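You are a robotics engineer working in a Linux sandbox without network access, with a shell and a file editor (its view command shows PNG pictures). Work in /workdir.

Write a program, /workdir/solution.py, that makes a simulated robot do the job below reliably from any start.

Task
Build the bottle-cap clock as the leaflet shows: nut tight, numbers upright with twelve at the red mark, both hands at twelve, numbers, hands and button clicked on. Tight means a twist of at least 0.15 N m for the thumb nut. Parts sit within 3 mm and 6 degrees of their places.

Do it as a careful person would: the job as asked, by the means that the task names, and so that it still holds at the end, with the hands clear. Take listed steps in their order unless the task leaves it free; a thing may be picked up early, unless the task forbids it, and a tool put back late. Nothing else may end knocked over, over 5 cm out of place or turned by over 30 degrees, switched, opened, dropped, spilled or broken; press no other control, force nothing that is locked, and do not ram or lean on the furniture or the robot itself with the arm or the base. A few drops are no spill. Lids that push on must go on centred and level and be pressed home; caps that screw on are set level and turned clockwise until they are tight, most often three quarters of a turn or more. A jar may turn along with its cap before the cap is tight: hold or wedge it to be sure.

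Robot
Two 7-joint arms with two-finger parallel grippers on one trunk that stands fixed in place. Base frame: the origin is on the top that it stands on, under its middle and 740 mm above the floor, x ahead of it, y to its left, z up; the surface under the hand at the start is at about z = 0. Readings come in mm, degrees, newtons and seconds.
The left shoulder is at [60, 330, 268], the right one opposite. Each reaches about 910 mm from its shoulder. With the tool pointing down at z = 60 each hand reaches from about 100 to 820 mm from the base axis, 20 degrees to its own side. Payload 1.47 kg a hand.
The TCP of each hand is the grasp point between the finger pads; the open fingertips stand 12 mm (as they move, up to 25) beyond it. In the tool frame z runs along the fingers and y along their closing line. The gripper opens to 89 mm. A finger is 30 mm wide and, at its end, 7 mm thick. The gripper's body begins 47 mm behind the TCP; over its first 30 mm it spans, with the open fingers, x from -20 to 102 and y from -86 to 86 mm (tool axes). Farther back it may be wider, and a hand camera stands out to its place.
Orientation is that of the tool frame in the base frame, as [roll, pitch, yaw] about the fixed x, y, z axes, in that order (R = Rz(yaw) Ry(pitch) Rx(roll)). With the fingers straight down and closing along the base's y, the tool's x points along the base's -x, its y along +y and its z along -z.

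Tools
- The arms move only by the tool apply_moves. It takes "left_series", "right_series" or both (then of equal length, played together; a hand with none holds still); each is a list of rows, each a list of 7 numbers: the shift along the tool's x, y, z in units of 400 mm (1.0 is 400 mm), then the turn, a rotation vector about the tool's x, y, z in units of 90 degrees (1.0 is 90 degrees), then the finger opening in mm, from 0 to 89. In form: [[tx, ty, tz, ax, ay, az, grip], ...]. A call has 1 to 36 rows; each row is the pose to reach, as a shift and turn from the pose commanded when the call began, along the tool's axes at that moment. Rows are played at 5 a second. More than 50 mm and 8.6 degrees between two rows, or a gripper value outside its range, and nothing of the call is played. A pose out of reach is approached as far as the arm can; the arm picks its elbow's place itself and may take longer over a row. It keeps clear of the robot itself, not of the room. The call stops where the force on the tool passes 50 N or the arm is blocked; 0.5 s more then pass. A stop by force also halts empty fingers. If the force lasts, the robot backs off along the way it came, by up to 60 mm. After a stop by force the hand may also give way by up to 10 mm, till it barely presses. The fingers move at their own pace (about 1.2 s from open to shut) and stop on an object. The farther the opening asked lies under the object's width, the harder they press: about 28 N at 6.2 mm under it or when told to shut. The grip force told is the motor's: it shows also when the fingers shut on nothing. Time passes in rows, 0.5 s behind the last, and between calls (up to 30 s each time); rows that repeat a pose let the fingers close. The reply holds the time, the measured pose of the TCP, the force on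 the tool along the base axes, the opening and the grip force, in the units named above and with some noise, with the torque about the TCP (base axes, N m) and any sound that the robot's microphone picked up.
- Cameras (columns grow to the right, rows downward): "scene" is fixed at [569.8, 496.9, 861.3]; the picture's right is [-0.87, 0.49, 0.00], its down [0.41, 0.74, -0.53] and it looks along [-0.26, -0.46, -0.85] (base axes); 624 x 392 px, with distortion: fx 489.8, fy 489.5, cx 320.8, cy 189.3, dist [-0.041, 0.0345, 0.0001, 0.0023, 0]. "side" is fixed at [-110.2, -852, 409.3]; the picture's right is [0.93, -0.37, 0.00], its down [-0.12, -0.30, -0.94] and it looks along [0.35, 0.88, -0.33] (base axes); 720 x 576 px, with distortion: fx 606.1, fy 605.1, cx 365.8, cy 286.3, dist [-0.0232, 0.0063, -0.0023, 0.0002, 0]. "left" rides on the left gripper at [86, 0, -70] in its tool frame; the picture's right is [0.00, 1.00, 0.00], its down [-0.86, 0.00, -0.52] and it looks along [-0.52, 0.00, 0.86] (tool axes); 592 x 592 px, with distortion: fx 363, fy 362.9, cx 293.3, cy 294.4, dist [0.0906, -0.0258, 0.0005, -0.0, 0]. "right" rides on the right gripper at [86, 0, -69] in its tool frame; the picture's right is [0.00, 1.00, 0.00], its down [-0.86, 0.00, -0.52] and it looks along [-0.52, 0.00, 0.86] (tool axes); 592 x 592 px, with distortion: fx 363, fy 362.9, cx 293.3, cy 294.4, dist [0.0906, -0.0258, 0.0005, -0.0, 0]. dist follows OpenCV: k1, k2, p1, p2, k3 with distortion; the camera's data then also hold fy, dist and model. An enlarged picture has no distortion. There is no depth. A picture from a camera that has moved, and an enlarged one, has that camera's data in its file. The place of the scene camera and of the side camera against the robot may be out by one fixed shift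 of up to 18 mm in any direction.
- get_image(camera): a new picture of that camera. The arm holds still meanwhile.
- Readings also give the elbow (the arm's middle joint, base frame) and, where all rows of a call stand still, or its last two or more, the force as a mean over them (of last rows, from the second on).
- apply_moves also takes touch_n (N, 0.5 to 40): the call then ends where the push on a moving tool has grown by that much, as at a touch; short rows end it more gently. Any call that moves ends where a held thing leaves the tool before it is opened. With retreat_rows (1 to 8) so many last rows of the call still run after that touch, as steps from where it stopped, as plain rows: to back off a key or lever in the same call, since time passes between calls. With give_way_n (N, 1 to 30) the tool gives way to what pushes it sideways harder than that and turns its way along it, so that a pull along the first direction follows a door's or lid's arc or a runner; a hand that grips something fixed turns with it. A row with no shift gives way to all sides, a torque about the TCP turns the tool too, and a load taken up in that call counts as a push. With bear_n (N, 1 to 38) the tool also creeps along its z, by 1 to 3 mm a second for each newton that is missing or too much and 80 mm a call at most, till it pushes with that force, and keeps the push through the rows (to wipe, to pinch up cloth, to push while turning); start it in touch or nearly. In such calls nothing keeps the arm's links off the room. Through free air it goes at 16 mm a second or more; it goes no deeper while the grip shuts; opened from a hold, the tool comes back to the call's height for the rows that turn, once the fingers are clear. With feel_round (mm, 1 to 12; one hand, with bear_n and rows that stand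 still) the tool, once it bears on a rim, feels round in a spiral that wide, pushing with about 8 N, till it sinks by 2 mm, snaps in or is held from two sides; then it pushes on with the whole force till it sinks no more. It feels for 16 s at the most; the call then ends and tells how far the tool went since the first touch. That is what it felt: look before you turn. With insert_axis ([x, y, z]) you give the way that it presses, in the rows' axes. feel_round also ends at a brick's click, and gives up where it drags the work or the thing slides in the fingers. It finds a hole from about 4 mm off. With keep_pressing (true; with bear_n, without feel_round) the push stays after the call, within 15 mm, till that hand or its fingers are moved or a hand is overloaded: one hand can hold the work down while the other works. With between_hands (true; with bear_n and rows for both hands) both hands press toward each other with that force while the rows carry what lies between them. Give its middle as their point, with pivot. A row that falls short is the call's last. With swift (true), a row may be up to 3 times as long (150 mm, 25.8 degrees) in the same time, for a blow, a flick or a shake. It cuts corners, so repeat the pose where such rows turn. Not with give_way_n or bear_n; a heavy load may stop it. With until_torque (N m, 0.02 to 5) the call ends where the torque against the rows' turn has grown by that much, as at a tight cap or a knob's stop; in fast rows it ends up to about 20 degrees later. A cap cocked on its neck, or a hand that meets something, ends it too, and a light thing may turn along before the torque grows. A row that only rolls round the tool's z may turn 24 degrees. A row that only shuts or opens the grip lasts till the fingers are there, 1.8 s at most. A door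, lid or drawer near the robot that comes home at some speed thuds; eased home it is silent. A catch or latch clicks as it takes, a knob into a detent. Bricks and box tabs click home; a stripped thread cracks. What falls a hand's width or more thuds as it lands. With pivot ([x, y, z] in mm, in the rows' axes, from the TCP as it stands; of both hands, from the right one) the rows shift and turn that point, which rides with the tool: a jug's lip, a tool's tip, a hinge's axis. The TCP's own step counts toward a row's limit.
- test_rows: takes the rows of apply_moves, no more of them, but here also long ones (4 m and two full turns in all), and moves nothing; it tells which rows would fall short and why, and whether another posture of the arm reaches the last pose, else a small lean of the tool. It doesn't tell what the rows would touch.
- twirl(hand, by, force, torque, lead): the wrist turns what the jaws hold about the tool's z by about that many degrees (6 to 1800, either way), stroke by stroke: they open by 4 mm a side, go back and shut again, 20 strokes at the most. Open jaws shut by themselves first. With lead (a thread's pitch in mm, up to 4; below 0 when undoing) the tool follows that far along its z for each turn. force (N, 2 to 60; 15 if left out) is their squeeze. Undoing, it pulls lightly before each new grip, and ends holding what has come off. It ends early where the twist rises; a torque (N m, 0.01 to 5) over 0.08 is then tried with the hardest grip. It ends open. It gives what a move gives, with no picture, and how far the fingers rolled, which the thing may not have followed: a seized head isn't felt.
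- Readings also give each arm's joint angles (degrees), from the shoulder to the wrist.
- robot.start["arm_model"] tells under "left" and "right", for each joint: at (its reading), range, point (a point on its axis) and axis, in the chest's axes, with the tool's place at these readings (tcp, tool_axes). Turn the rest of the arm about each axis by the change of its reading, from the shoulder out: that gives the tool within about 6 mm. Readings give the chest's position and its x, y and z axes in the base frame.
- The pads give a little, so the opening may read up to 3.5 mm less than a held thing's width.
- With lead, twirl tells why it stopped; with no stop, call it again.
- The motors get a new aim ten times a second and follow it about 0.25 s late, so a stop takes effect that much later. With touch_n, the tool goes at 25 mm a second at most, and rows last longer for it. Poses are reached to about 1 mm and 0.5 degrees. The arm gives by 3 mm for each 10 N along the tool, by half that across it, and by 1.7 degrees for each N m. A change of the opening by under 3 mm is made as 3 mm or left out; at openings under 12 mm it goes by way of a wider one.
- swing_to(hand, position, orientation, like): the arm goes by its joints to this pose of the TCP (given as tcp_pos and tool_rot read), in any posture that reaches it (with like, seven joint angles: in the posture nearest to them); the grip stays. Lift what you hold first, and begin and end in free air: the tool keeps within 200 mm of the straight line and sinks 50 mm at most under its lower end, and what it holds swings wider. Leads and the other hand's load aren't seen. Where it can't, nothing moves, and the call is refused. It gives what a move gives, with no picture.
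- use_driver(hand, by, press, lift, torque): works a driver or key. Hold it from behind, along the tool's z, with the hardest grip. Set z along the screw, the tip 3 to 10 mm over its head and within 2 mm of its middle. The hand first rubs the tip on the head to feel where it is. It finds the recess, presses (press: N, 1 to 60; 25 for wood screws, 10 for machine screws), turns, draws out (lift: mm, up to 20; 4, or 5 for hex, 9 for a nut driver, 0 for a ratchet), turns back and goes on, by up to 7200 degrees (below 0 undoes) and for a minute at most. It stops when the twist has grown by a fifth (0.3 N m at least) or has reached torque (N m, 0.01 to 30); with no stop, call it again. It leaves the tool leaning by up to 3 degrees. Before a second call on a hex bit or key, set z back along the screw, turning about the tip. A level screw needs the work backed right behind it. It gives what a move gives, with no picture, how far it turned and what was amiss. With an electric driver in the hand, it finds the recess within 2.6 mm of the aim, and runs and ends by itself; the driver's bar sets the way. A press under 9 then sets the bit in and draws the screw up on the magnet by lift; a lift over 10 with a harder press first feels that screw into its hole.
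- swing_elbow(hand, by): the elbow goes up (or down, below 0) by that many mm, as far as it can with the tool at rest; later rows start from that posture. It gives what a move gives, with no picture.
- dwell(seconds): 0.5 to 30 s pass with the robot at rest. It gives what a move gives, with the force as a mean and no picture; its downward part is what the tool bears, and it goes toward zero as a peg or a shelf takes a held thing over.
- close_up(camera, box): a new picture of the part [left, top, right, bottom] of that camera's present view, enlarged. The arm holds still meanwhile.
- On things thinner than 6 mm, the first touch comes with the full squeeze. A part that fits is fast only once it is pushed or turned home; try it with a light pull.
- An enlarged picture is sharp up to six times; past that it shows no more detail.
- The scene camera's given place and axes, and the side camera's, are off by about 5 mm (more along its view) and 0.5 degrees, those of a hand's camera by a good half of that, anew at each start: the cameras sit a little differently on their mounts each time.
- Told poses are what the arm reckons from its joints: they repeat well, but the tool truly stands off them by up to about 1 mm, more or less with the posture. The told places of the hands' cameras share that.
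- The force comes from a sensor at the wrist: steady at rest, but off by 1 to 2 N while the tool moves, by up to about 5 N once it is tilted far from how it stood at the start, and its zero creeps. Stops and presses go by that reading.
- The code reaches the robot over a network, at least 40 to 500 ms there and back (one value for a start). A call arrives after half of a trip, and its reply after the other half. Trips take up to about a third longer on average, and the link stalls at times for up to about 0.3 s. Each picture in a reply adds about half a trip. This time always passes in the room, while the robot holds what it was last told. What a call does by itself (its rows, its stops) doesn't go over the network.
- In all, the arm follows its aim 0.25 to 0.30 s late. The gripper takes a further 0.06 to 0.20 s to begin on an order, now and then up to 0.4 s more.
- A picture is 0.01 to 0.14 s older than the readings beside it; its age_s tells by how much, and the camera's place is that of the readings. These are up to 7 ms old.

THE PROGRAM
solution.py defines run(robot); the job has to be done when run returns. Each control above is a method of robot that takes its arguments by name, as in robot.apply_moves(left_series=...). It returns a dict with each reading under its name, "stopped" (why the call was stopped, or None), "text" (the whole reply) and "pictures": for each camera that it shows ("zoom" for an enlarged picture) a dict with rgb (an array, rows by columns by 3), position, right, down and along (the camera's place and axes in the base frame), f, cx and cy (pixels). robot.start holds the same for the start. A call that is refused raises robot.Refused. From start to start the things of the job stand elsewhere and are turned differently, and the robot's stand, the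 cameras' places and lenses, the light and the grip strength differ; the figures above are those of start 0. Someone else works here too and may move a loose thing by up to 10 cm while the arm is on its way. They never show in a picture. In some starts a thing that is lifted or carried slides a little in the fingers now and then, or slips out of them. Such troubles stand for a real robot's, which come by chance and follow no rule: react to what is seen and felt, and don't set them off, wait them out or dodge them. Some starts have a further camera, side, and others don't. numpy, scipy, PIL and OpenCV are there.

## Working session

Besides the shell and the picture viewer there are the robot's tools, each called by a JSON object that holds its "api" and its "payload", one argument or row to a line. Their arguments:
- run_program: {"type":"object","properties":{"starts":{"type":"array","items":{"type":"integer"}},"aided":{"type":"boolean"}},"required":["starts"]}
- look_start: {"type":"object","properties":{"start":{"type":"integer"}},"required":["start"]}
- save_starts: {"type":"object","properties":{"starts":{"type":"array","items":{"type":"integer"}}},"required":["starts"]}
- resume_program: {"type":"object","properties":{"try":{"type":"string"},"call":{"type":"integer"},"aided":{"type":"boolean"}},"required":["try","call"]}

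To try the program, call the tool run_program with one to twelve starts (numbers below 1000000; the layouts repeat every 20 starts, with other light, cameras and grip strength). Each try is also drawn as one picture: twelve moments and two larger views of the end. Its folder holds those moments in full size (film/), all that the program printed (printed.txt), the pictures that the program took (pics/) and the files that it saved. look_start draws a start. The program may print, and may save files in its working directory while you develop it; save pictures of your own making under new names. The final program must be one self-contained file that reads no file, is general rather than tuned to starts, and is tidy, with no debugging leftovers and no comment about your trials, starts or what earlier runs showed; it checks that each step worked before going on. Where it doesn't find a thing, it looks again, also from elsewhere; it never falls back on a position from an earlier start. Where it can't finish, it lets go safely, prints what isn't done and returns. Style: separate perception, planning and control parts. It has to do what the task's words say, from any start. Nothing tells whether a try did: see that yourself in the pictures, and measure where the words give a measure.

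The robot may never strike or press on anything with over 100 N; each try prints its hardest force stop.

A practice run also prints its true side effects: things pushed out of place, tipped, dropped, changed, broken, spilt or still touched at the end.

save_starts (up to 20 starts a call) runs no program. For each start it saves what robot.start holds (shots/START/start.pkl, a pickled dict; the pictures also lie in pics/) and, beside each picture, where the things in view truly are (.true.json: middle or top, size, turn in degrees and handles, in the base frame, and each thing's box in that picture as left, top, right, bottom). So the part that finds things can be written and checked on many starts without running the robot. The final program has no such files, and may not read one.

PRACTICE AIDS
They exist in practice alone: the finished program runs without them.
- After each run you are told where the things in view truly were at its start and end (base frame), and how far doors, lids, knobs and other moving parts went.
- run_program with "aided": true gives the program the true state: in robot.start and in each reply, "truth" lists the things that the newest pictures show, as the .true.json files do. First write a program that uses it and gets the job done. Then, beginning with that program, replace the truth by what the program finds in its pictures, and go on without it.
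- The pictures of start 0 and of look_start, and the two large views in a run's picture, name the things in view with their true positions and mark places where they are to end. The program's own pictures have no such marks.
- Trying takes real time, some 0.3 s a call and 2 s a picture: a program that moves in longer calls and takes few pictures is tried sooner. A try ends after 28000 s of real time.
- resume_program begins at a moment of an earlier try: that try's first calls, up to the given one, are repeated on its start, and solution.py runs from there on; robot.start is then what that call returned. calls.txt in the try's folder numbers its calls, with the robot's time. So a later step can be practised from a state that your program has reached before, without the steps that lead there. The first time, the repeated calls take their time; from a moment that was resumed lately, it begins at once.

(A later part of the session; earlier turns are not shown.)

View /workdir/tmp/s.png

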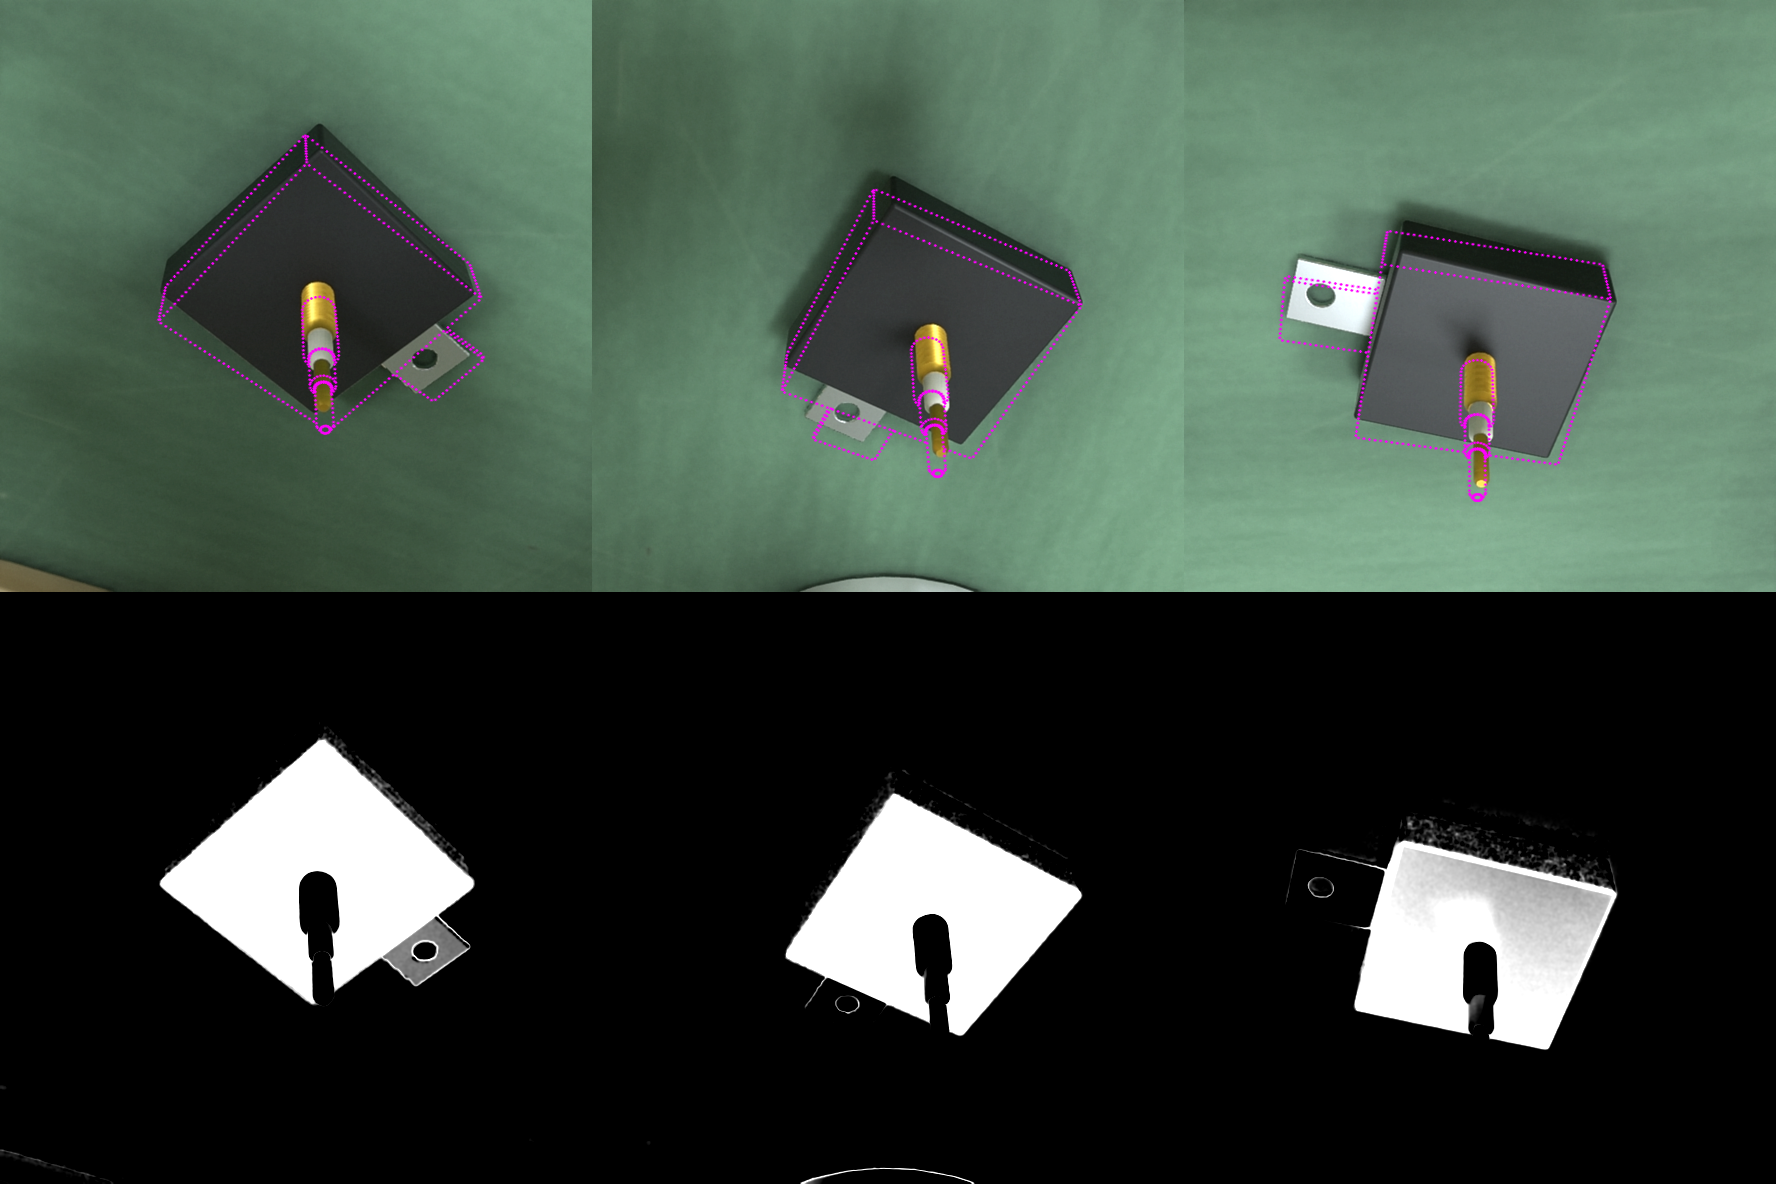

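```bash
cd /workdir && ls && wc -l src/* && cat dev/opt.json && ls runs | tail -20
```

```text
__pycache__
dev
pics
runs
shots
solution.py
src
src_v1
src_v2
src_v3
src_v4
src_v5
src_v6
start0
tmp
   232 src/p0_geometry.py
   279 src/p1_kit.py
   261 src/p2_vision.py
   359 src/p3_finding.py
   525 src/p4_planning.py
   210 src/p5_control.py
   326 src/p6_looking.py
   255 src/p7_handling.py
   245 src/p8_job.py
  2692 total
{"resume":"/workdir/runs/046_start114/state01.pkl","stop":2,"sync":"left"}
039_start69
040_start82
040_start91
040_start94
040_start95
041_start82
042_start82
043_start82
044_start95
045_start91
046_start103
046_start106
046_start108
046_start109
046_start110
046_start114
046_start116
046_start117
047_start114
048_start114
```

```bash
cd /workdir && cat src/p0* src/p1* src/p2*
```

```text
"""Builds the bottle-cap clock in the order of its leaflet.

The file has five parts: geometry, the shapes of the kit, perception, planning
and control; the job at the end ties them together. Lengths are in mm, angles
in degrees, forces in N. A pose is a 4 x 4 matrix in the base frame. In a
part's own frame z is up, the origin lies in the middle of its underside and x
points to twelve o'clock.
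"""
import functools
import heapq
import itertools
import math
import re
from dataclasses import dataclass, field

import cv2
import numpy as np
from scipy import ndimage
from scipy.spatial import ConvexHull
from scipy.spatial.transform import Rotation


class Trouble(Exception):
    """A step did not work out; the message says what was seen or felt."""


class Missing(Trouble):
    """Trying again would not help."""


# ---------------------------------------------------------------------------
# Geometry
# ---------------------------------------------------------------------------

UP = np.array([0.0, 0.0, 1.0])


def frame(position=(0, 0, 0), rotation=np.eye(3)):
    pose = np.eye(4)
    pose[:3, :3] = rotation
    pose[:3, 3] = position
    return pose


def shift(x=0.0, y=0.0, z=0.0):
    return frame((x, y, z))


def turn(x=0.0, y=0.0, z=0.0):
    """The pose that turns by the rotation vector (x, y, z)."""
    return frame(rotation=cv2.Rodrigues(np.radians([x, y, z], dtype=float))[0])


def motion(six):
    """The pose with the shift six[:3] and the rotation vector six[3:]."""
    return shift(*six[:3]) @ turn(*six[3:])


def six_of(pose):
    return np.r_[pose[:3, 3], Rotation.from_matrix(pose[:3, :3]).as_rotvec(degrees=True)]


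def inverse(pose):
    return frame(-pose[:3, :3].T @ pose[:3, 3], pose[:3, :3].T)


def carry(pose, points):
    return np.asarray(points, float) @ pose[:3, :3].T + pose[:3, 3]


def place_of(pose):
    return pose[:3, 3].copy()


def yaw_of(pose):
    return math.degrees(math.atan2(pose[1, 0], pose[0, 0]))


def tilt_of(pose):
    return math.degrees(math.acos(np.clip(pose[2, 2], -1, 1)))


def level(pose):
    """The upright pose with the same place and heading."""
    return frame(place_of(pose)) @ turn(z=yaw_of(pose))


def wrap(angle, period=360.0):
    return (angle + period / 2) % period - period / 2


def length(vector):
    return float(np.linalg.norm(vector))


def unit(vectors):
    return vectors / np.maximum(np.linalg.norm(vectors, axis=-1, keepdims=True), 1e-9)


def bearing(vector):
    return math.degrees(math.atan2(vector[1], vector[0]))


def heading(angle):
    return np.array([math.cos(math.radians(angle)), math.sin(math.radians(angle)), 0.0])


def gap_between(one, other):
    """Distance and angle between two poses."""
    six = six_of(inverse(one) @ other)
    return length(six[:3]), length(six[3:])


def axes_from(z_axis, x_hint):
    """The rotation with this z axis whose x axis is nearest to the hint."""
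    z_axis = unit(np.asarray(z_axis, float))
    y_axis = np.cross(z_axis, x_hint)
    if length(y_axis) < 1e-6:
        y_axis = np.cross(z_axis, np.roll(z_axis, 1) * (1, -1, 0.5))
    y_axis = unit(y_axis)
    return np.c_[np.cross(y_axis, z_axis), y_axis, z_axis]


def pointing_down(position, yaw, lean=0.0):
    """A tool pose, fingers down, camera toward yaw; a lean lifts the camera's side."""
    return frame(position) @ turn(z=yaw) @ turn(x=180) @ turn(y=lean)


class Solid:
    """A convex body, given by its corners."""

    def __init__(self, corners):
        self.corners = np.asarray(corners, float)
        self.hull = ConvexHull(self.corners)
        self.planes = np.unique(np.round(self.hull.equations, 5), axis=0)
        self.low, self.high = self.corners.min(axis=0), self.corners.max(axis=0)

    def moved(self, pose):
        return Solid(carry(pose, self.corners))

    def distance(self, points):
        """At most the distance of each point from the body; below 0 inside it."""
        return (points @ self.planes[:, :3].T + self.planes[:, 3]).max(axis=-1)

    def hides(self, points, eye, skin=0.05):
        """Which points are behind or inside the body, seen from the eye."""
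        start = points @ self.planes[:, :3].T + self.planes[:, 3] + skin
        slope = (self.planes[:, :3] @ eye + self.planes[:, 3] + skin) - start
        crossing = -start / np.where(np.abs(slope) < 1e-9, 1e-9, slope)
        enters = np.where(slope <= -1e-9, crossing, 0).max(axis=1)
        leaves = np.where(slope > -1e-9, crossing, 1).min(axis=1)
        return np.maximum(enters, 0) < np.minimum(leaves, 1)

    def skin(self, step):
        """Points all over the surface, about step apart."""
        points = []
        for a, b, c in self.corners[self.hull.simplices]:
            count = math.ceil(2 * max(length(b - a), length(c - a), length(c - b)) / step)
            u, v = np.array([(i, j) for i in range(count + 1) for j in range(count + 1 - i)]).T / count
            points.append(a + np.outer(u, b - a) + np.outer(v, c - a))
        points = np.vstack(points)
        points = points[np.argsort(-np.linalg.norm(points - points.mean(axis=0), axis=1))]
        return points[np.unique(np.floor(points / step), axis=0, return_index=True)[1]]

    def edge_points(self, step):
        """Rows of point, direction and the normals of the two faces that meet there."""
        normals, rows = self.hull.equations[:, :3], []
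        for face, others in enumerate(self.hull.neighbors):
            for corner, other in enumerate(others):
                if other > face and normals[face] @ normals[other] < 0.99999:
                    a, b = self.corners[np.delete(self.hull.simplices[face], corner)]
                    rows += line_points(a, b, step, normals[face], normals[other])
        return rows


def line_points(a, b, step, normal, other_normal):
    count = max(1, round(length(b - a) / step))
    return [np.r_[a + (b - a) * (k + 0.5) / count, unit(b - a), normal, other_normal]
            for k in range(count)]


def circle(radius, z=0.0, count=48, centre=(0, 0)):
    angles = np.arange(count) * 2 * math.pi / count
    return np.c_[centre[0] + radius * np.cos(angles), centre[1] + radius * np.sin(angles),
                 np.full(count, float(z))]


def box(x_range, y_range, z_range):
    return Solid(list(itertools.product(x_range, y_range, z_range)))


def turned_body(profile, count=48, centre=(0, 0)):
    """A body of revolution about z, from (radius, z) pairs."""
    return Solid(np.vstack([circle(radius, z, count, centre) for radius, z in profile]))


def prism(outline, z_range):
    return Solid([(x, y, z) for x, y in outline for z in z_range])


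class Shape:
    """What a camera can see of a thing: the edges of its solids and flat marks.

    A mark is a closed outline with the normal of its face; lines are drawn
    as a thin dark stroke rather than as the border between two colours. The
    true edges lie within play of these.
    """

    def __init__(self, solids, marks=(), lines=(), step=1.0, play=0.3):
        self.solids, self.play = list(solids), play
        rows = [row for solid in solids for row in solid.edge_points(step)]
        counts = [len(rows)]
        for group in (marks, lines):
            for outline, normal in group:
                for a, b in zip(outline, np.roll(outline, -1, axis=0)):
                    rows += line_points(a, b, step, normal, normal)
            counts.append(len(rows))
        self.points, self.directions, self.normal_a, self.normal_b = np.hsplit(np.array(rows), 4)
        index = np.arange(len(rows))
        self.sharp = (index >= counts[0]) | (np.sum(self.normal_a * self.normal_b, axis=1) < 0.8)
        self.stroke = index >= counts[1]

    def visible(self, eye):
        """Indices of the edge points in sight, and which of them are on an outline."""
        sight = unit(eye - self.points)
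        facing_a = np.sum(sight * self.normal_a, axis=1)
        facing_b = np.sum(sight * self.normal_b, axis=1)
        outline = (facing_a > 0) != (facing_b > 0)
        index = np.flatnonzero(outline | (self.sharp & (np.minimum(facing_a, facing_b) > 0.15)))
        for solid in self.solids:
            index = index[~solid.hides(self.points[index], eye)]
        return index, outline[index]


# ---------------------------------------------------------------------------
# The shapes of the kit and of the hand
# ---------------------------------------------------------------------------

CRADLE_FLOOR, CRADLE_SEAT = 12.0, 28.0
DIAL_FACE, PEG_TOP, PEG_CIRCLE = 5.0, 14.0, 82.0
RISER_TOP, STRIP_TOP, TRAY_TOP = 35.0, 10.0, 12.0
CAP_TOP, LABEL_RADIUS = 6.7, 10.8

# The outlines of the digits on the caps: right and up in tenths of a mm.
DIGITS = {
    "0": "-1,72 -19,68 -27,63 -34,55 -42,35 -44,2 -41,-26 -32,-45 -27,-51 -17,-56 -6,-59 4,-59 20,-54 28,-48 33,-40 "
         "38,-29 42,-15 43,18 39,39 36,48 30,58 18,68 / -4,52 3,52 11,47 15,39 18,23 18,-11 15,-27 10,-36 1,-40 -8,-38 "
         "-14,-32 -18,-21 -19,-7 -19,20 -17,39 -13,46 -9,50",
    "1": "-8,69 -39,48 -39,30 -12,47 -9,46 -9,-37 -11,-38 -39,-38 -40,-55 -37,-57 45,-57 44,-38 17,-38 16,-37 16,68",
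    "2": "-26,64 -32,59 -39,50 -43,39 -43,34 -20,33 -17,41 -13,47 -7,49 1,49 6,48 12,44 15,37 15,30 8,18 -22,-9 "
         "-38,-27 -45,-39 -45,-56 41,-57 41,-37 -15,-36 -11,-28 24,2 34,14 39,29 39,40 36,51 27,62 12,68 -10,69",
    "3": "-9,69 -20,67 -31,61 -40,51 -45,37 -21,34 -17,44 -13,48 -5,51 5,49 11,44 14,38 14,30 12,25 4,19 -15,16 -15,-2 "
         "3,-3 11,-7 17,-15 16,-27 13,-31 8,-35 -7,-37 -17,-32 -23,-20 -46,-22 -47,-24 -41,-39 -30,-50 -15,-56 5,-57 "
         "16,-55 27,-50 34,-44 39,-36 41,-26 41,-17 39,-8 29,2 14,8 26,13 33,20 38,30 38,41 36,49 32,56 23,64 9,69",
    "4": "5,69 -48,-11 -49,-29 -48,-31 7,-31 9,-33 9,-56 31,-57 33,-31 47,-31 49,-30 49,-13 33,-12 32,-11 32,68 / 8,44 "
         "8,-11 -27,-12 -28,-10",
    "5": "-38,69 -42,0 -19,0 -8,7 5,7 9,5 15,0 18,-7 19,-17 17,-25 14,-30 4,-37 -7,-37 -13,-35 -18,-31 -22,-23 -45,-24 "
         "-43,-35 -39,-42 -33,-48 -19,-55 -9,-57 4,-57 19,-53 27,-49 34,-42 41,-30 43,-19 43,-8 41,3 37,11 32,18 27,22 "
         "16,26 -2,27 -17,21 -16,50 -14,51 36,51 36,68",
    "6": "0,69 -11,68 -20,64 -28,59 -34,51 -39,41 -43,27 -44,-6 -40,-27 -31,-43 -24,-50 -16,-54 -5,-57 6,-57 15,-55 "
         "24,-51 33,-43 40,-28 41,-9 39,1 35,9 29,16 22,21 11,23 -3,23 -11,19 -19,12 -21,13 -20,27 -17,37 -13,43 -6,49 "
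         "-2,51 6,50 12,45 17,38 38,42 33,54 25,63 13,68 / -3,6 4,5 11,1 15,-4 17,-11 17,-21 14,-30 10,-35 3,-38 "
         "-4,-38 -11,-34 -16,-27 -19,-18 -19,-9 -15,-1 -10,4",
    "7": "-43,69 -43,49 18,48 -3,15 -14,-5 -21,-24 -24,-39 -25,-56 -1,-57 3,-29 10,-8 22,17 42,49 42,68",
    "8": "-16,68 -26,64 -32,60 -38,54 -42,44 -42,33 -39,23 -32,15 -22,9 -34,3 -41,-5 -45,-16 -44,-31 -38,-43 -27,-52 "
         "-9,-57 12,-56 23,-53 30,-48 36,-42 41,-33 43,-17 38,-4 31,3 19,9 29,15 37,24 39,33 39,43 33,56 27,62 21,65 "
         "5,69 / -11,-1 -5,1 4,0 10,-2 15,-7 17,-14 17,-25 15,-32 11,-37 3,-40 -5,-40 -13,-37 -17,-33 -20,-25 -20,-12 "
         "-16,-5 / -9,51 4,52 12,46 15,39 15,31 13,24 9,20 3,18 -6,18 -11,20 -15,24 -17,29 -17,41 -15,47",
    "9": "-9,69 -27,63 -34,58 -40,50 -45,33 -43,12 -38,2 -33,-4 -28,-8 -18,-12 -1,-12 8,-8 17,-1 17,-10 15,-23 10,-31 "
         "5,-36 -1,-38 -7,-38 -13,-36 -17,-32 -21,-25 -39,-27 -42,-29 -37,-42 -29,-51 -16,-56 1,-57 9,-55 19,-51 "
         "27,-44 32,-37 37,-25 40,-12 41,21 36,45 26,59 19,65 11,68 / -5,51 1,50 8,47 14,39 16,31 16,21 13,13 7,7 -1,5 "
         "-8,6 -13,9 -18,16 -20,23 -20,33 -17,43 -11,49",
}


@dataclass
class Patch:
    """Points of a thing, all at one height, that show a paint; with a weight below 0, that don't."""
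    paint: str
    z: float
    points: np.ndarray
    weight: float = 1.0


@dataclass(eq=False)
class Thing:
    """Something on the table.

    The pattern is how a large thing looks from above, and the front is what
    tells its four quarter turns apart. Posts stand on it, mostly out of sight.
    """
    name: str
    shape: Shape
    pattern: tuple = ()
    front: tuple = ()
    posts: tuple = ()

    @property
    def corners(self):
        return np.vstack([solid.corners for solid in self.shape.solids])

    @property
    def middle(self):
        return (self.corners.min(axis=0) + self.corners.max(axis=0)) / 2

    @property
    def size(self):
        return float(np.ptp(self.corners, axis=0).max())


@dataclass(eq=False)
class Grip:
    """A way to hold a part.

    Each hold is a frame on the part whose y axis is a line along which the
    fingers can close; they then stand width apart and may touch the part
    between the two heights of the band. A makeshift grip has a cost. For a
    thin part the fingertips go up to graze mm lower than is clear, or until
    they touch; only their corners get hold of a flat one on a bare top.
    """
    width: float
    band: tuple
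    holds: list
    cost: float = 0.0
    graze: float = 0.0
    by_corners: bool = False


@dataclass(eq=False)
class Part(Thing):
    """A thing that the robot handles, by the first of its grips where it can.

    After a turn by period about z it looks the same. The first of its solids,
    as many as painted says, have its paint. Let go at a tilt under topple, it
    falls upright. A cap also has a number and a label.
    """
    paint: str = ""
    grips: tuple = ()
    period: float = 360.0
    painted: int = 1
    topple: float = 35.0
    number: int = 0
    label: Shape = None

    @property
    def width(self):
        return self.grips[0].width

    def turned_over(self, pose):
        """The pose with the part's main body in the same place, but upside down."""
        middle = frame(self.shape.solids[0].corners.mean(axis=0))
        return pose @ middle @ turn(x=180) @ inverse(middle)


def turns(step, first=0.0):
    return [turn(z=angle) for angle in np.arange(first, 360, step)]


def peg_place(hour):
    return PEG_CIRCLE * heading(-30 * hour)


def area(half_x, half_y, centres=((0, 0),), step=4.0):
    """Points that fill a rectangle about each of the centres."""
    xs, ys = (np.linspace(-half, half, round(2 * half / step) + 1) for half in (half_x, half_y))
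    return np.array([(centre[0] + x, centre[1] + y) for centre in centres for x in xs for y in ys])


def border(half_x, half_y):
    """Points in a narrow band just outside a rectangle."""
    points = area(half_x + 12, half_y + 12)
    return points[np.any(np.abs(points) > (half_x + 2, half_y + 2), axis=1)]


def cradle_shape():
    solids = [box((-118, 118), (-118, 118), (0, CRADLE_FLOOR)), box((-34.4, -29.2), (-34.4, 34.4), (12, 16.6))]
    for side in (1, -1):
        solids += [box((-29.2, 34.4), (side * 29.2, side * 34.4), (12, 16.6)),
                   box((29.2, 34.4), (side * 13.3, side * 29.2), (12, 16.6))]
        for end in (1, -1):
            solids += [box((end * 80.3, end * 115.6), (side * 80.3, side * 115.6), (12, CRADLE_SEAT)),
                       box((end * 80.3, end * 115.6), (side * 106.3, side * 115.6), (CRADLE_SEAT, 31.2)),
< truncated lines 383-459 >
...low", grips=[Grip(22.2, (0, 9), turns(30, 15))], period=30, topple=55)
CAPS = [cap_part(number) for number in (12, 3, 6, 9, 1, 4, 7, 10, 2, 5, 8, 11)]
HOUR_HAND = Part("hour hand", hand_shape(46, 3.05, 6.0, 2.9),
                 paint="black", grips=[Grip(15, (0, 9), turns(15))], painted=2)
MINUTE_HAND = Part("minute hand", hand_shape(64, 3.0, 3.9, 1.85),
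                   paint="blue", grips=[Grip(15, (0, 9), turns(15))], painted=2)
BUTTON = Part("button", Shape([turned_body([(6.5, 0), (6.5, 9), (3.5, 11.5)], 24)], [(circle(1.85, 0, 24), -UP)]),
              paint="red", grips=[Grip(13, (0, 9), turns(15))], period=30)
HANDS = (HOUR_HAND, MINUTE_HAND)


@dataclass
class Seat:
    """Where a part ends, as the height of its underside above that of the cradle or the board.

    It begins to enter mouth mm higher, and can be let go from slack mm higher
    on. The fingers bring it no lower than drop mm above its seat, and with a
    push of so many N at most.
    """
    height: float
    mouth: float
    slack: float
    drop: float = 0.0
    push: float = 3.5


SEATS = {MOVEMENT: Seat(CRADLE_FLOOR, 5, 2.4), DIAL: Seat(CRADLE_SEAT, 42, 2), WASHER: Seat(DIAL_FACE, 37, 14, 4),
         NUT: Seat(6.6, 35.5, 7.5), HOUR_HAND: Seat(18.4, 24, 8.4, push=6), MINUTE_HAND: Seat(28.6, 13.7, 9.7, push=6),
         BUTTON: Seat(38, 4.5, 2.5), **{cap: Seat(9.2, 5, 2.5) for cap in CAPS}}

PAD_HALF_WIDTH = 15.0


def fingertip(opening):
    """How far the fingertips stand beyond the TCP; they swing on links of 55 mm."""
    return math.sqrt(55 ** 2 - (opening / 2 - 9) ** 2) - 29.75


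def finger_solids(opening, tip=None):
    tip = fingertip(opening) if tip is None else tip
    solids = []
    for side in (1, -1):
        sections = [((-16, 16), (0, 7), (0, 42))], [((-9, 9), (3, 13), (9,)), ((-13, 13), (3, 36), (52, 70))]
        for group in sections:
            solids.append(Solid([(x, side * (opening / 2 + y), tip - z)
                                 for section in group for x, y, z in itertools.product(*section)]))
    return solids


def body_solids(opening):
    span = max(55, opening / 2 + 42)
    return [box((-20, 20), (-span, span), (-77, -47)), box((20, 102), (-35, 35), (-100, -47)),
            box((-55, 45), (-52, 52), (-150, -77)), turned_body([(45, -280), (45, -150)], 12)]


# ---------------------------------------------------------------------------
# Perception: pictures, colours and the fitting of shapes to edges
# ---------------------------------------------------------------------------

TABLE_TINT = np.array([-0.23, -0.19])
HOUSING_SLOPE = 0.72  # Below this slope of its rays a camera may see its own gripper.

# For each paint: log(red / green), log(blue / green), brightness and, where it
# matters, the sum of both logs; each as the corners of a trapezoid of membership.
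ANY = (-1e4, -1e3, 1e3, 1e4)
PAINTS = {
    "table": ((-0.6, -0.45, -0.16, -0.08), (-0.7, -0.5, -0.05, 0.05), ANY),
    "wood": ((0.04, 0.10, 0.45, 0.6), (-0.85, -0.7, -0.18, -0.1), ANY),
    "orange": ((0.19, 0.27, 0.5, 0.65), (-0.85, -0.7, -0.3, -0.2), ANY),
    "pale": ((-0.14, -0.08, 0.06, 0.12), (-0.3, -0.22, 0.15, 0.25), (70, 100, 300, 301)),
    "black": ((-0.19, -0.12, 0.14, 0.24), (-0.3, -0.14, 0.2, 0.3), (-2, -1, 80, 110)),
    "steel": ((-0.16, -0.1, 0.05, 0.1), (-0.16, -0.08, 0.3, 0.4), (35, 55, 300, 301)),
    "red": ((0.45, 0.7, 9, 10), (-0.6, -0.4, 0.3, 0.4), ANY),
    "blue": ((-10, -9, -0.15, -0.02), (0.1, 0.3, 9, 10), ANY),
    "yellow": ((-0.14, -0.04, 0.5, 0.7), ANY, ANY, (-10, -9, -0.42, -0.3)),
    "label": ((-0.12, -0.06, 0.07, 0.12), (-0.28, -0.2, 0.2, 0.3)),
    "teal": ((-10, -9, -0.6, -0.42), (-0.5, -0.4, 0.05, 0.15), ANY),
}


def log_tint(rgb):
    logs = np.log(rgb + 4)
    return logs[..., [0, 2]] - logs[..., 1:2]


@dataclass
class Lens:
    """What has been learnt about one hand's camera."""
    offset: np.ndarray = field(default_factory=lambda: np.eye(4))
    cast: np.ndarray = field(default_factory=lambda: np.zeros(2))

    def learn_cast(self, view):
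        tint = log_tint(view.smooth)[(view.paint("table") > 0.5) & view.clear]
        if len(tint) > 5000:
            self.cast = np.median(tint, axis=0) - TABLE_TINT


class View:
    """An undistorted picture of a hand's camera, and the fingers that stand in it."""

    def __init__(self, picture, lens, tool, fingers):
        self.rgb = picture["rgb"].astype(np.float32)
        self.smooth = cv2.GaussianBlur(self.rgb, (0, 0), 1.0)
        self.focal, self.centre = picture["f"], np.array([picture["cx"], picture["cy"]])
        self.told = told_pose(picture)
        self.lens, self.tool, self.fingers = lens, tool, fingers
        self.size = np.array(self.rgb.shape[1::-1])
        self.clear = ~self.cover(fingers, tool, grow=6)
        self.clear[max(0, round(self.centre[1] + HOUSING_SLOPE * self.focal)):] = False
        self._paints = {}

    @property
    def pose(self):
        return self.told @ self.lens.offset

    def pixels_of(self, in_camera):
        return in_camera[..., :2] / np.maximum(in_camera[..., 2:], 1.0) * self.focal + self.centre

    def project(self, points):
        return self.pixels_of(carry(inverse(self.pose), points))

    def rays(self, pixels):
        flat = (np.asarray(pixels, float) - self.centre) / self.focal
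        return unit(np.concatenate([flat, np.ones_like(flat[..., :1])], axis=-1)) @ self.pose[:3, :3].T

    def at_height(self, pixels, z):
        eye, rays = place_of(self.pose), self.rays(pixels)
        return eye + rays * (z - eye[2]) / rays[..., 2:]

    def scale(self, point):
        """Pixels for each mm at this point."""
        return self.focal / max(carry(inverse(self.pose), point)[2], 1.0)

    def contains(self, pixels, border=0):
        return np.all((pixels >= border) & (pixels <= self.size - 1 - border), axis=-1)

    def cover(self, solids, pose=np.eye(4), grow=0):
        """The pixels that these solids take up."""
        mask = np.zeros(self.size[::-1], np.uint8)
        for solid in solids:
            pixels = np.clip(self.project(carry(pose, solid.corners)), -3e4, 3e4)
            outline = cv2.convexHull(np.round(pixels).astype(np.int32))
            cv2.fillConvexPoly(mask, outline, 1)
            if grow:
                cv2.polylines(mask, [outline], True, 1, 2 * int(grow))
        return mask > 0

    def paint(self, name):
        """How well each pixel matches a paint, from 0 to 1; glare washes out both a tint and the camera's cast."""
        if name not in self._paints:
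            glare = np.interp(self.smooth[..., :2].min(axis=2, keepdims=True), (235, 250), (0, 1))
            tint = (log_tint(self.smooth) - self.lens.cast * (1 - glare)) * (1 + 0.9 * glare)
            channels = tint[..., 0], tint[..., 1], self.smooth[..., 1], tint.sum(axis=2)
            fits = [np.interp(channel, corners, (0, 1, 1, 0))
                    for channel, corners in zip(channels, PAINTS[name])]
            member = np.prod(fits, axis=0).astype(np.float32)
            self._paints[name] = self.without_backdrop(member) if name == "steel" else member
        return self._paints[name]

    def slopes(self):
        """How fast the colour changes at each pixel."""
        return np.sqrt(np.square(np.gradient(np.log(self.smooth + 20), axis=(0, 1))).sum(axis=(0, 3)))

    def without_backdrop(self, member):
        """Takes from a paint the wide, even areas that share it, such as the board or a paper."""
        labels = ndimage.label((member > 0.3) & (self.slopes() < 0.035))[0]
        scale = self.scale(self.at_height(self.size / 2, 20))
        backdrop = (labels > 0) & (np.bincount(labels.ravel())[labels] > 700 * scale ** 2)
        member = member * ~ndimage.binary_dilation(backdrop, iterations=2)
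        return ndimage.grey_opening(member, max(3, round(2.5 * scale)))


def told_pose(picture):
    axes = np.c_[picture["right"], picture["down"], picture["along"]]
    return frame(picture["position"], Rotation.from_matrix(axes).as_matrix())


def sample(image, pixels, outside=0.0):
    """Bilinear values of an image at a two-dimensional array of pixels."""
    pixels = np.clip(pixels, -1e4, 1e4).astype(np.float32)
    return cv2.remap(image, pixels[..., 0], pixels[..., 1], cv2.INTER_LINEAR,
                     borderMode=cv2.BORDER_CONSTANT, borderValue=outside)


@dataclass
class Edges:
    """Edge points of a shape in one view, and where the picture has them."""
    view: View
    points: np.ndarray
    normals: np.ndarray
    targets: np.ndarray
    weights: np.ndarray
    scale: float

    def misses(self, to_camera):
        """How far each point lies off its edge, in mm."""
        pixels = self.view.pixels_of(carry(to_camera, self.points))
        return np.sum((pixels - self.targets) * self.normals, axis=1) / self.scale


def edges_in_sight(view, shape, pose, others, outline_only):
    """The shape's edge points that the view can show, with their pixels and outward normals."""
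    eye = place_of(view.pose)
    index, outline = shape.visible(carry(inverse(pose), eye))
    if outline_only:
        index = index[outline]
    for solids, where in ((view.fingers, view.tool), (others, np.eye(4))):
        for solid in solids:
            points = carry(inverse(where) @ pose, shape.points[index])
            index = index[~solid.hides(points, carry(inverse(where), eye), skin=0.0)]
    index = index[view.contains(view.project(carry(pose, shape.points[index])), border=4)]
    points = shape.points[index]
    pixels = view.project(carry(pose, points))
    along = unit(view.project(carry(pose, points + 0.1 * shape.directions[index])) - pixels)
    normals = along[:, ::-1] * (1, -1)
    outside = points + 0.1 * (shape.normal_a[index] + shape.normal_b[index])
    outward = np.sum((view.project(carry(pose, outside)) - pixels) * normals, axis=1)
    return index, pixels, normals * np.where(outward < 0, -1, 1)[:, None]


def match_edges(view, shape, pose, reach, paint=None, others=()):
    """Looks for each edge point within reach (mm) of where the pose puts it.

    With a paint only the outline counts, and only where that paint ends.
    """
    index, pixels, normals = edges_in_sight(view, shape, pose, others, paint is not None)
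    scale = view.scale(place_of(pose))
    if len(index) == 0:
        return Edges(view, np.zeros((0, 3)), normals, pixels, np.zeros(0), scale)
    span = max(reach * scale, 2.5)
    steps = np.arange(-math.ceil(span) - 3, math.ceil(span) + 4)
    across = pixels[:, None] + steps[None, :, None] * normals[:, None]
    along = (normals[:, ::-1] * (1, -1))[:, None]
    colours = np.mean([sample(view.smooth, across + k * along) for k in (-1.5, 0, 1.5)], axis=0)
    sharpness = np.linalg.norm(np.gradient(colours, axis=1), axis=2)
    if paint is None:
        logs = np.log(colours + 20)
        cues = np.dstack([0.5 * logs[..., 1], logs[..., 0] - logs[..., 1], logs[..., 2] - logs[..., 1]])
        strength = np.linalg.norm(np.gradient(cues, axis=1), axis=2) / 0.03
        dip = np.maximum(np.gradient(np.gradient(colours[..., 1], axis=1), axis=1), 0)
        stroke = shape.stroke[index]
        strength[stroke], sharpness[stroke] = dip[stroke] / 3, dip[stroke]
    else:
        member = np.mean([sample(view.paint(paint), across + k * along) for k in (-1.5, 0, 1.5)], axis=0)
        strength = np.maximum(-ndimage.gaussian_filter1d(member, 1.5, axis=1, order=1), 0) / 0.08
    strength *= view.contains(across, border=2)
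    peaks = (strength >= np.roll(strength, 1, axis=1)) & (strength >= np.roll(strength, -1, axis=1))
    merit = np.sqrt(strength) * peaks * np.exp(-(steps / span) ** 2) * (np.abs(steps) <= span)
    best = np.clip(merit.argmax(axis=1), 3, len(steps) - 4)
    rows = np.arange(len(index))
    weights = np.clip(strength[rows, best] - 0.2, 0, 1) * (merit.max(axis=1) > 0)
    near = best[:, None] + np.arange(-2, 3)
    best = near[rows, sharpness[rows[:, None], near].argmax(axis=1)]
    before, peak, after = (sharpness[rows, best + k] for k in (-1, 0, 1))
    fraction = np.clip(0.5 * (after - before) / np.maximum(2 * peak - before - after, 1e-6), -0.5, 0.5)
    targets = pixels + (steps[best] + fraction)[:, None] * normals
    return Edges(view, shape.points[index], normals, targets, weights, scale)


def adjust(matches, to_camera, values, spread, tolerance):
    """Robust least squares of the edge misses; spread is each value's prior, 0 to hold it."""
    free = np.flatnonzero(spread)
    values = values.copy()
    trust = np.concatenate([m.weights * 25 / max(m.weights.sum(), 25) for m in matches]) / 0.1 ** 2

    def misses(trial):
        return np.concatenate([m.misses(to_camera(trial, m.view)) for m in matches])

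    for _ in range(4):
        now = misses(values)
        slopes = np.array([(misses(values + 1e-3 * np.eye(len(values))[k]) - now) / 1e-3 for k in free])
        weighted = slopes * trust / (1 + (now / tolerance) ** 2) ** 2
        prior = 1 / spread[free] ** 2
        values[free] -= np.linalg.solve(weighted @ slopes.T + np.diag(prior),
                                        weighted @ now + prior * values[free])
    return values


def agreement(views, shape, pose, paint=None, others=()):
    """The share of the shape's edges that the views show in their place."""
    found = total = 0
    for view in views:
        edges = match_edges(view, shape, pose, 2 * shape.play, paint, others)
        close = np.abs(edges.misses(inverse(view.pose) @ pose)) < max(shape.play, 1.5 / edges.scale)
        found += np.sum(close & (edges.weights > 0.1))
        total += len(close)
    return found / max(total, 12)


def fit(views, shape, guess, spread, reaches, paint=None, others=(), start=None):
    """The pose near the guess at which the shape's edges meet those of the views."""
    spread = np.array(spread, float)
    values = np.zeros(6) if start is None else six_of(inverse(guess) @ start)
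    for reach in reaches:
        matches = [match_edges(view, shape, guess @ motion(values), reach, paint, others) for view in views]
        values = adjust(matches, lambda trial, view: inverse(view.pose) @ guess @ motion(trial),
                        values, spread, max(0.5 * reach, 1.0 / matches[0].scale))
    return guess @ motion(values)


def calibrate(views, shape, guess, own_poses, others):
    """Fits the views' lens and the pose of a shape that each view shows at its own pose; returns the pose."""
    lens = views[0].lens
    spread = np.array([8, 8, 0, 0.2, 0.2, 3, 4, 4, 4, 0.5, 0.5, 0.5])
    values = np.r_[np.zeros(6), six_of(lens.offset)]

    def to_camera(trial, view):
        return inverse(view.told @ motion(trial[6:])) @ guess @ motion(trial[:6])

    matches = [match_edges(view, shape, pose, 0.6, None, others) for view, pose in zip(views, own_poses)]
    for tolerance in (10, 3, 1, 0.5):
        values = adjust(matches, to_camera, values, spread, tolerance)
    lens.offset = motion(values[6:])
    return guess @ motion(values[:6])
```

```bash
cd /workdir && sed -n 140,235p src/p1_kit.py
```

```text
    return points[np.any(np.abs(points) > (half_x + 2, half_y + 2), axis=1)]


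def cradle_shape():
    solids = [box((-118, 118), (-118, 118), (0, CRADLE_FLOOR)), box((-34.4, -29.2), (-34.4, 34.4), (12, 16.6))]
    for side in (1, -1):
        solids += [box((-29.2, 34.4), (side * 29.2, side * 34.4), (12, 16.6)),
                   box((29.2, 34.4), (side * 13.3, side * 29.2), (12, 16.6))]
        for end in (1, -1):
            solids += [box((end * 80.3, end * 115.6), (side * 80.3, side * 115.6), (12, CRADLE_SEAT)),
                       box((end * 80.3, end * 115.6), (side * 106.3, side * 115.6), (CRADLE_SEAT, 31.2)),
                       box((end * 106.3, end * 115.6), (side * 80.3, side * 106.3), (CRADLE_SEAT, 31.2))]
    screws = [(circle(4.05, 12.2, 16, centre), UP) for centre in itertools.product((-55, 55), (-100, 100))]
    return Shape(solids, screws, step=3)


def dial_shape():
    pegs = [turned_body([(12.9, DIAL_FACE), (12.9, 12.4), (11.4, PEG_TOP)], 24, peg[:2]) for peg in PEGS]
    return Shape([box((-105, 105), (-105, 105), (0, DIAL_FACE))] + pegs,
                 marks=[(circle(4.75, DIAL_FACE, 16), UP), (RED_MARK, UP)],
                 lines=[(circle(62.9, DIAL_FACE, 96), UP)], step=4)


def shaft_solids():
    return [turned_body([(4.0, 16), (4.0, 33.5), (3.0, 35)], 24), turned_body([(2.8, 35), (2.8, 44.3), (2.0, 45.3)], 24),
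            turned_body([(1.75, 45.3), (1.75, 56.6), (1.0, 58)], 24)]


def bored(solids, radius, height, step=1.0):
    """The shape of solids with a hole along z through them."""
    return Shape(solids, [(circle(radius, height, 24), UP), (circle(radius, 0, 24), -UP)], step=step)


def hand_shape(reach, root, belly, bore):
    blade = [(6.5, root), (0.7 * reach, belly), (reach, 0), (0.7 * reach, -belly), (6.5, -root)]
    return bored([turned_body([(7.5, 0), (7.5, 9)], 24), prism(blade, (0.2, 1.4))], bore, 9)


def number_outlines(number):
    """The printed number as closed outlines in the cap's frame."""
    scale, middles = (1.004, [(0, 0)]) if number < 10 else (0.79, [(-4.13, 0.15), (3.97, 0.15)])
    outlines = [np.array([pair.split(",") for pair in outline.split()], float) * scale / 10 + middle
                for digit, middle in zip(str(number), middles) for outline in DIGITS[digit].split("/")]
    if number in (6, 9):
        outlines.append(np.array([(-3.5, -8.5), (3.5, -8.5), (3.5, -7.2), (-3.5, -7.2)]))
    return [np.c_[outline[:, 1], -outline[:, 0], np.full(len(outline), CAP_TOP)] for outline in outlines]


def cap_part(number):
    marks = number_outlines(number) + [circle(LABEL_RADIUS, CAP_TOP)]
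    return Part(f"cap {number}", Shape([turned_body([(15.7, 0), (13.6, 5.2), (12.4, CAP_TOP)], 24)]),
                paint=("red", "yellow", "teal")[number % 3], grips=[Grip(31.4, (0, 4.5), turns(15), graze=1.0)],
                topple=67, number=number, label=Shape([], [(mark, UP) for mark in marks]))


PEGS = [peg_place(hour) for hour in range(12)]
RED_MARK = np.array([(63.0, 0, DIAL_FACE), (44.1, 9.4, DIAL_FACE), (44.1, -9.4, DIAL_FACE)])
TRAY_PLACES = [np.array([x, y, 23.0]) for x in (-52, 0, 52) for y in (-78, -26, 26, 78)]

CRADLE = Thing("cradle", cradle_shape(), (
    Patch("wood", 12, area(112, 112)), Patch("wood", 12, border(118, 118), -1),
    Patch("orange", 28, area(12, 12, list(itertools.product((-98, 98), repeat=2))), 0.5),
    Patch("orange", 12, area(12, 12, ((98, 0), (-98, 0), (0, 98), (0, -98))), -0.5)),
    (Patch("orange", 16.6, area(0, 8, [(-31.8, 0)])), Patch("orange", 14, area(0, 8, [(31.8, 0)]), -1)))
STRIP = Thing("strip", Shape([box((-120, 120), (-50, 50), (0, STRIP_TOP))], step=3), (
    Patch("wood", STRIP_TOP, area(116, 46)), Patch("wood", STRIP_TOP, border(120, 50), -1)))
TRAY = Thing("tray", Shape([box((-80, 80), (-104, 104), (0, TRAY_TOP))], step=3), (
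    Patch("wood", 30, area(6, 6, TRAY_PLACES), -1), Patch("wood", TRAY_TOP, area(76, 100), 1),
    Patch("wood", TRAY_TOP, border(80, 104), -1)),
    posts=tuple(turned_body([(11, TRAY_TOP), (11, 27), (10, 28)], 24, place[:2]) for place in TRAY_PLACES))
POSTS = Shape([*TRAY.shape.solids, *TRAY.posts], step=1.5)
SHAFT = Shape(shaft_solids())
HANGER = Shape([box((27.8, 51.8), (-9.7, 9.7), (0, 2))], play=0.6)
RISER = turned_body([(100, 0), (100, RISER_TOP)], 16)

DIAL = Part("board", dial_shape(), (
    Patch("pale", DIAL_FACE, area(100, 100)), Patch("pale", DIAL_FACE, border(105, 105), -0.7),
    Patch("wood", PEG_TOP, area(6, 6, PEGS))),
    (Patch("red", DIAL_FACE, area(4, 4, [(49, 0)])),),
    grips=[Grip(25.8, (DIAL_FACE, 12.4), [frame(peg) @ turn(z=side + bearing(peg)) for peg in PEGS for side in (90, -90)])])
MOVEMENT = Part("movement", Shape([box((-27.8, 27.8), (-27.8, 27.8), (0, 15.8)), *HANGER.solids, *SHAFT.solids],
                                  step=1.5, play=0.6),
                paint="black", grips=[Grip(56, (5.5, 16), turns(90)), Grip(8, (22, 33), turns(15), 2.0)])
WASHER = Part("washer", bored([turned_body([(12, 0), (12, 1.6)])], 4.4, 1.6),
              paint="steel", period=30,
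              grips=[Grip(24, (-1, 1.6), turns(15)), Grip(24, (0, 1.6), turns(15), graze=4.0, by_corners=True)])
NUT = Part("nut", bored([turned_body([(11.5, 0), (11.5, 9)], 12)], 4.3, 9),
           paint="yellow", grips=[Grip(22.2, (0, 9), turns(30, 15))], period=30, topple=55)
CAPS = [cap_part(number) for number in (12, 3, 6, 9, 1, 4, 7, 10, 2, 5, 8, 11)]
HOUR_HAND = Part("hour hand", hand_shape(46, 3.05, 6.0, 2.9),
                 paint="black", grips=[Grip(15, (0, 9), turns(15))], painted=2)
MINUTE_HAND = Part("minute hand", hand_shape(64, 3.0, 3.9, 1.85),
                   paint="blue", grips=[Grip(15, (0, 9), turns(15))], painted=2)
BUTTON = Part("button", Shape([turned_body([(6.5, 0), (6.5, 9), (3.5, 11.5)], 24)], [(circle(1.85, 0, 24), -UP)]),
              paint="red", grips=[Grip(13, (0, 9), turns(15))], period=30)
HANDS = (HOUR_HAND, MINUTE_HAND)
```

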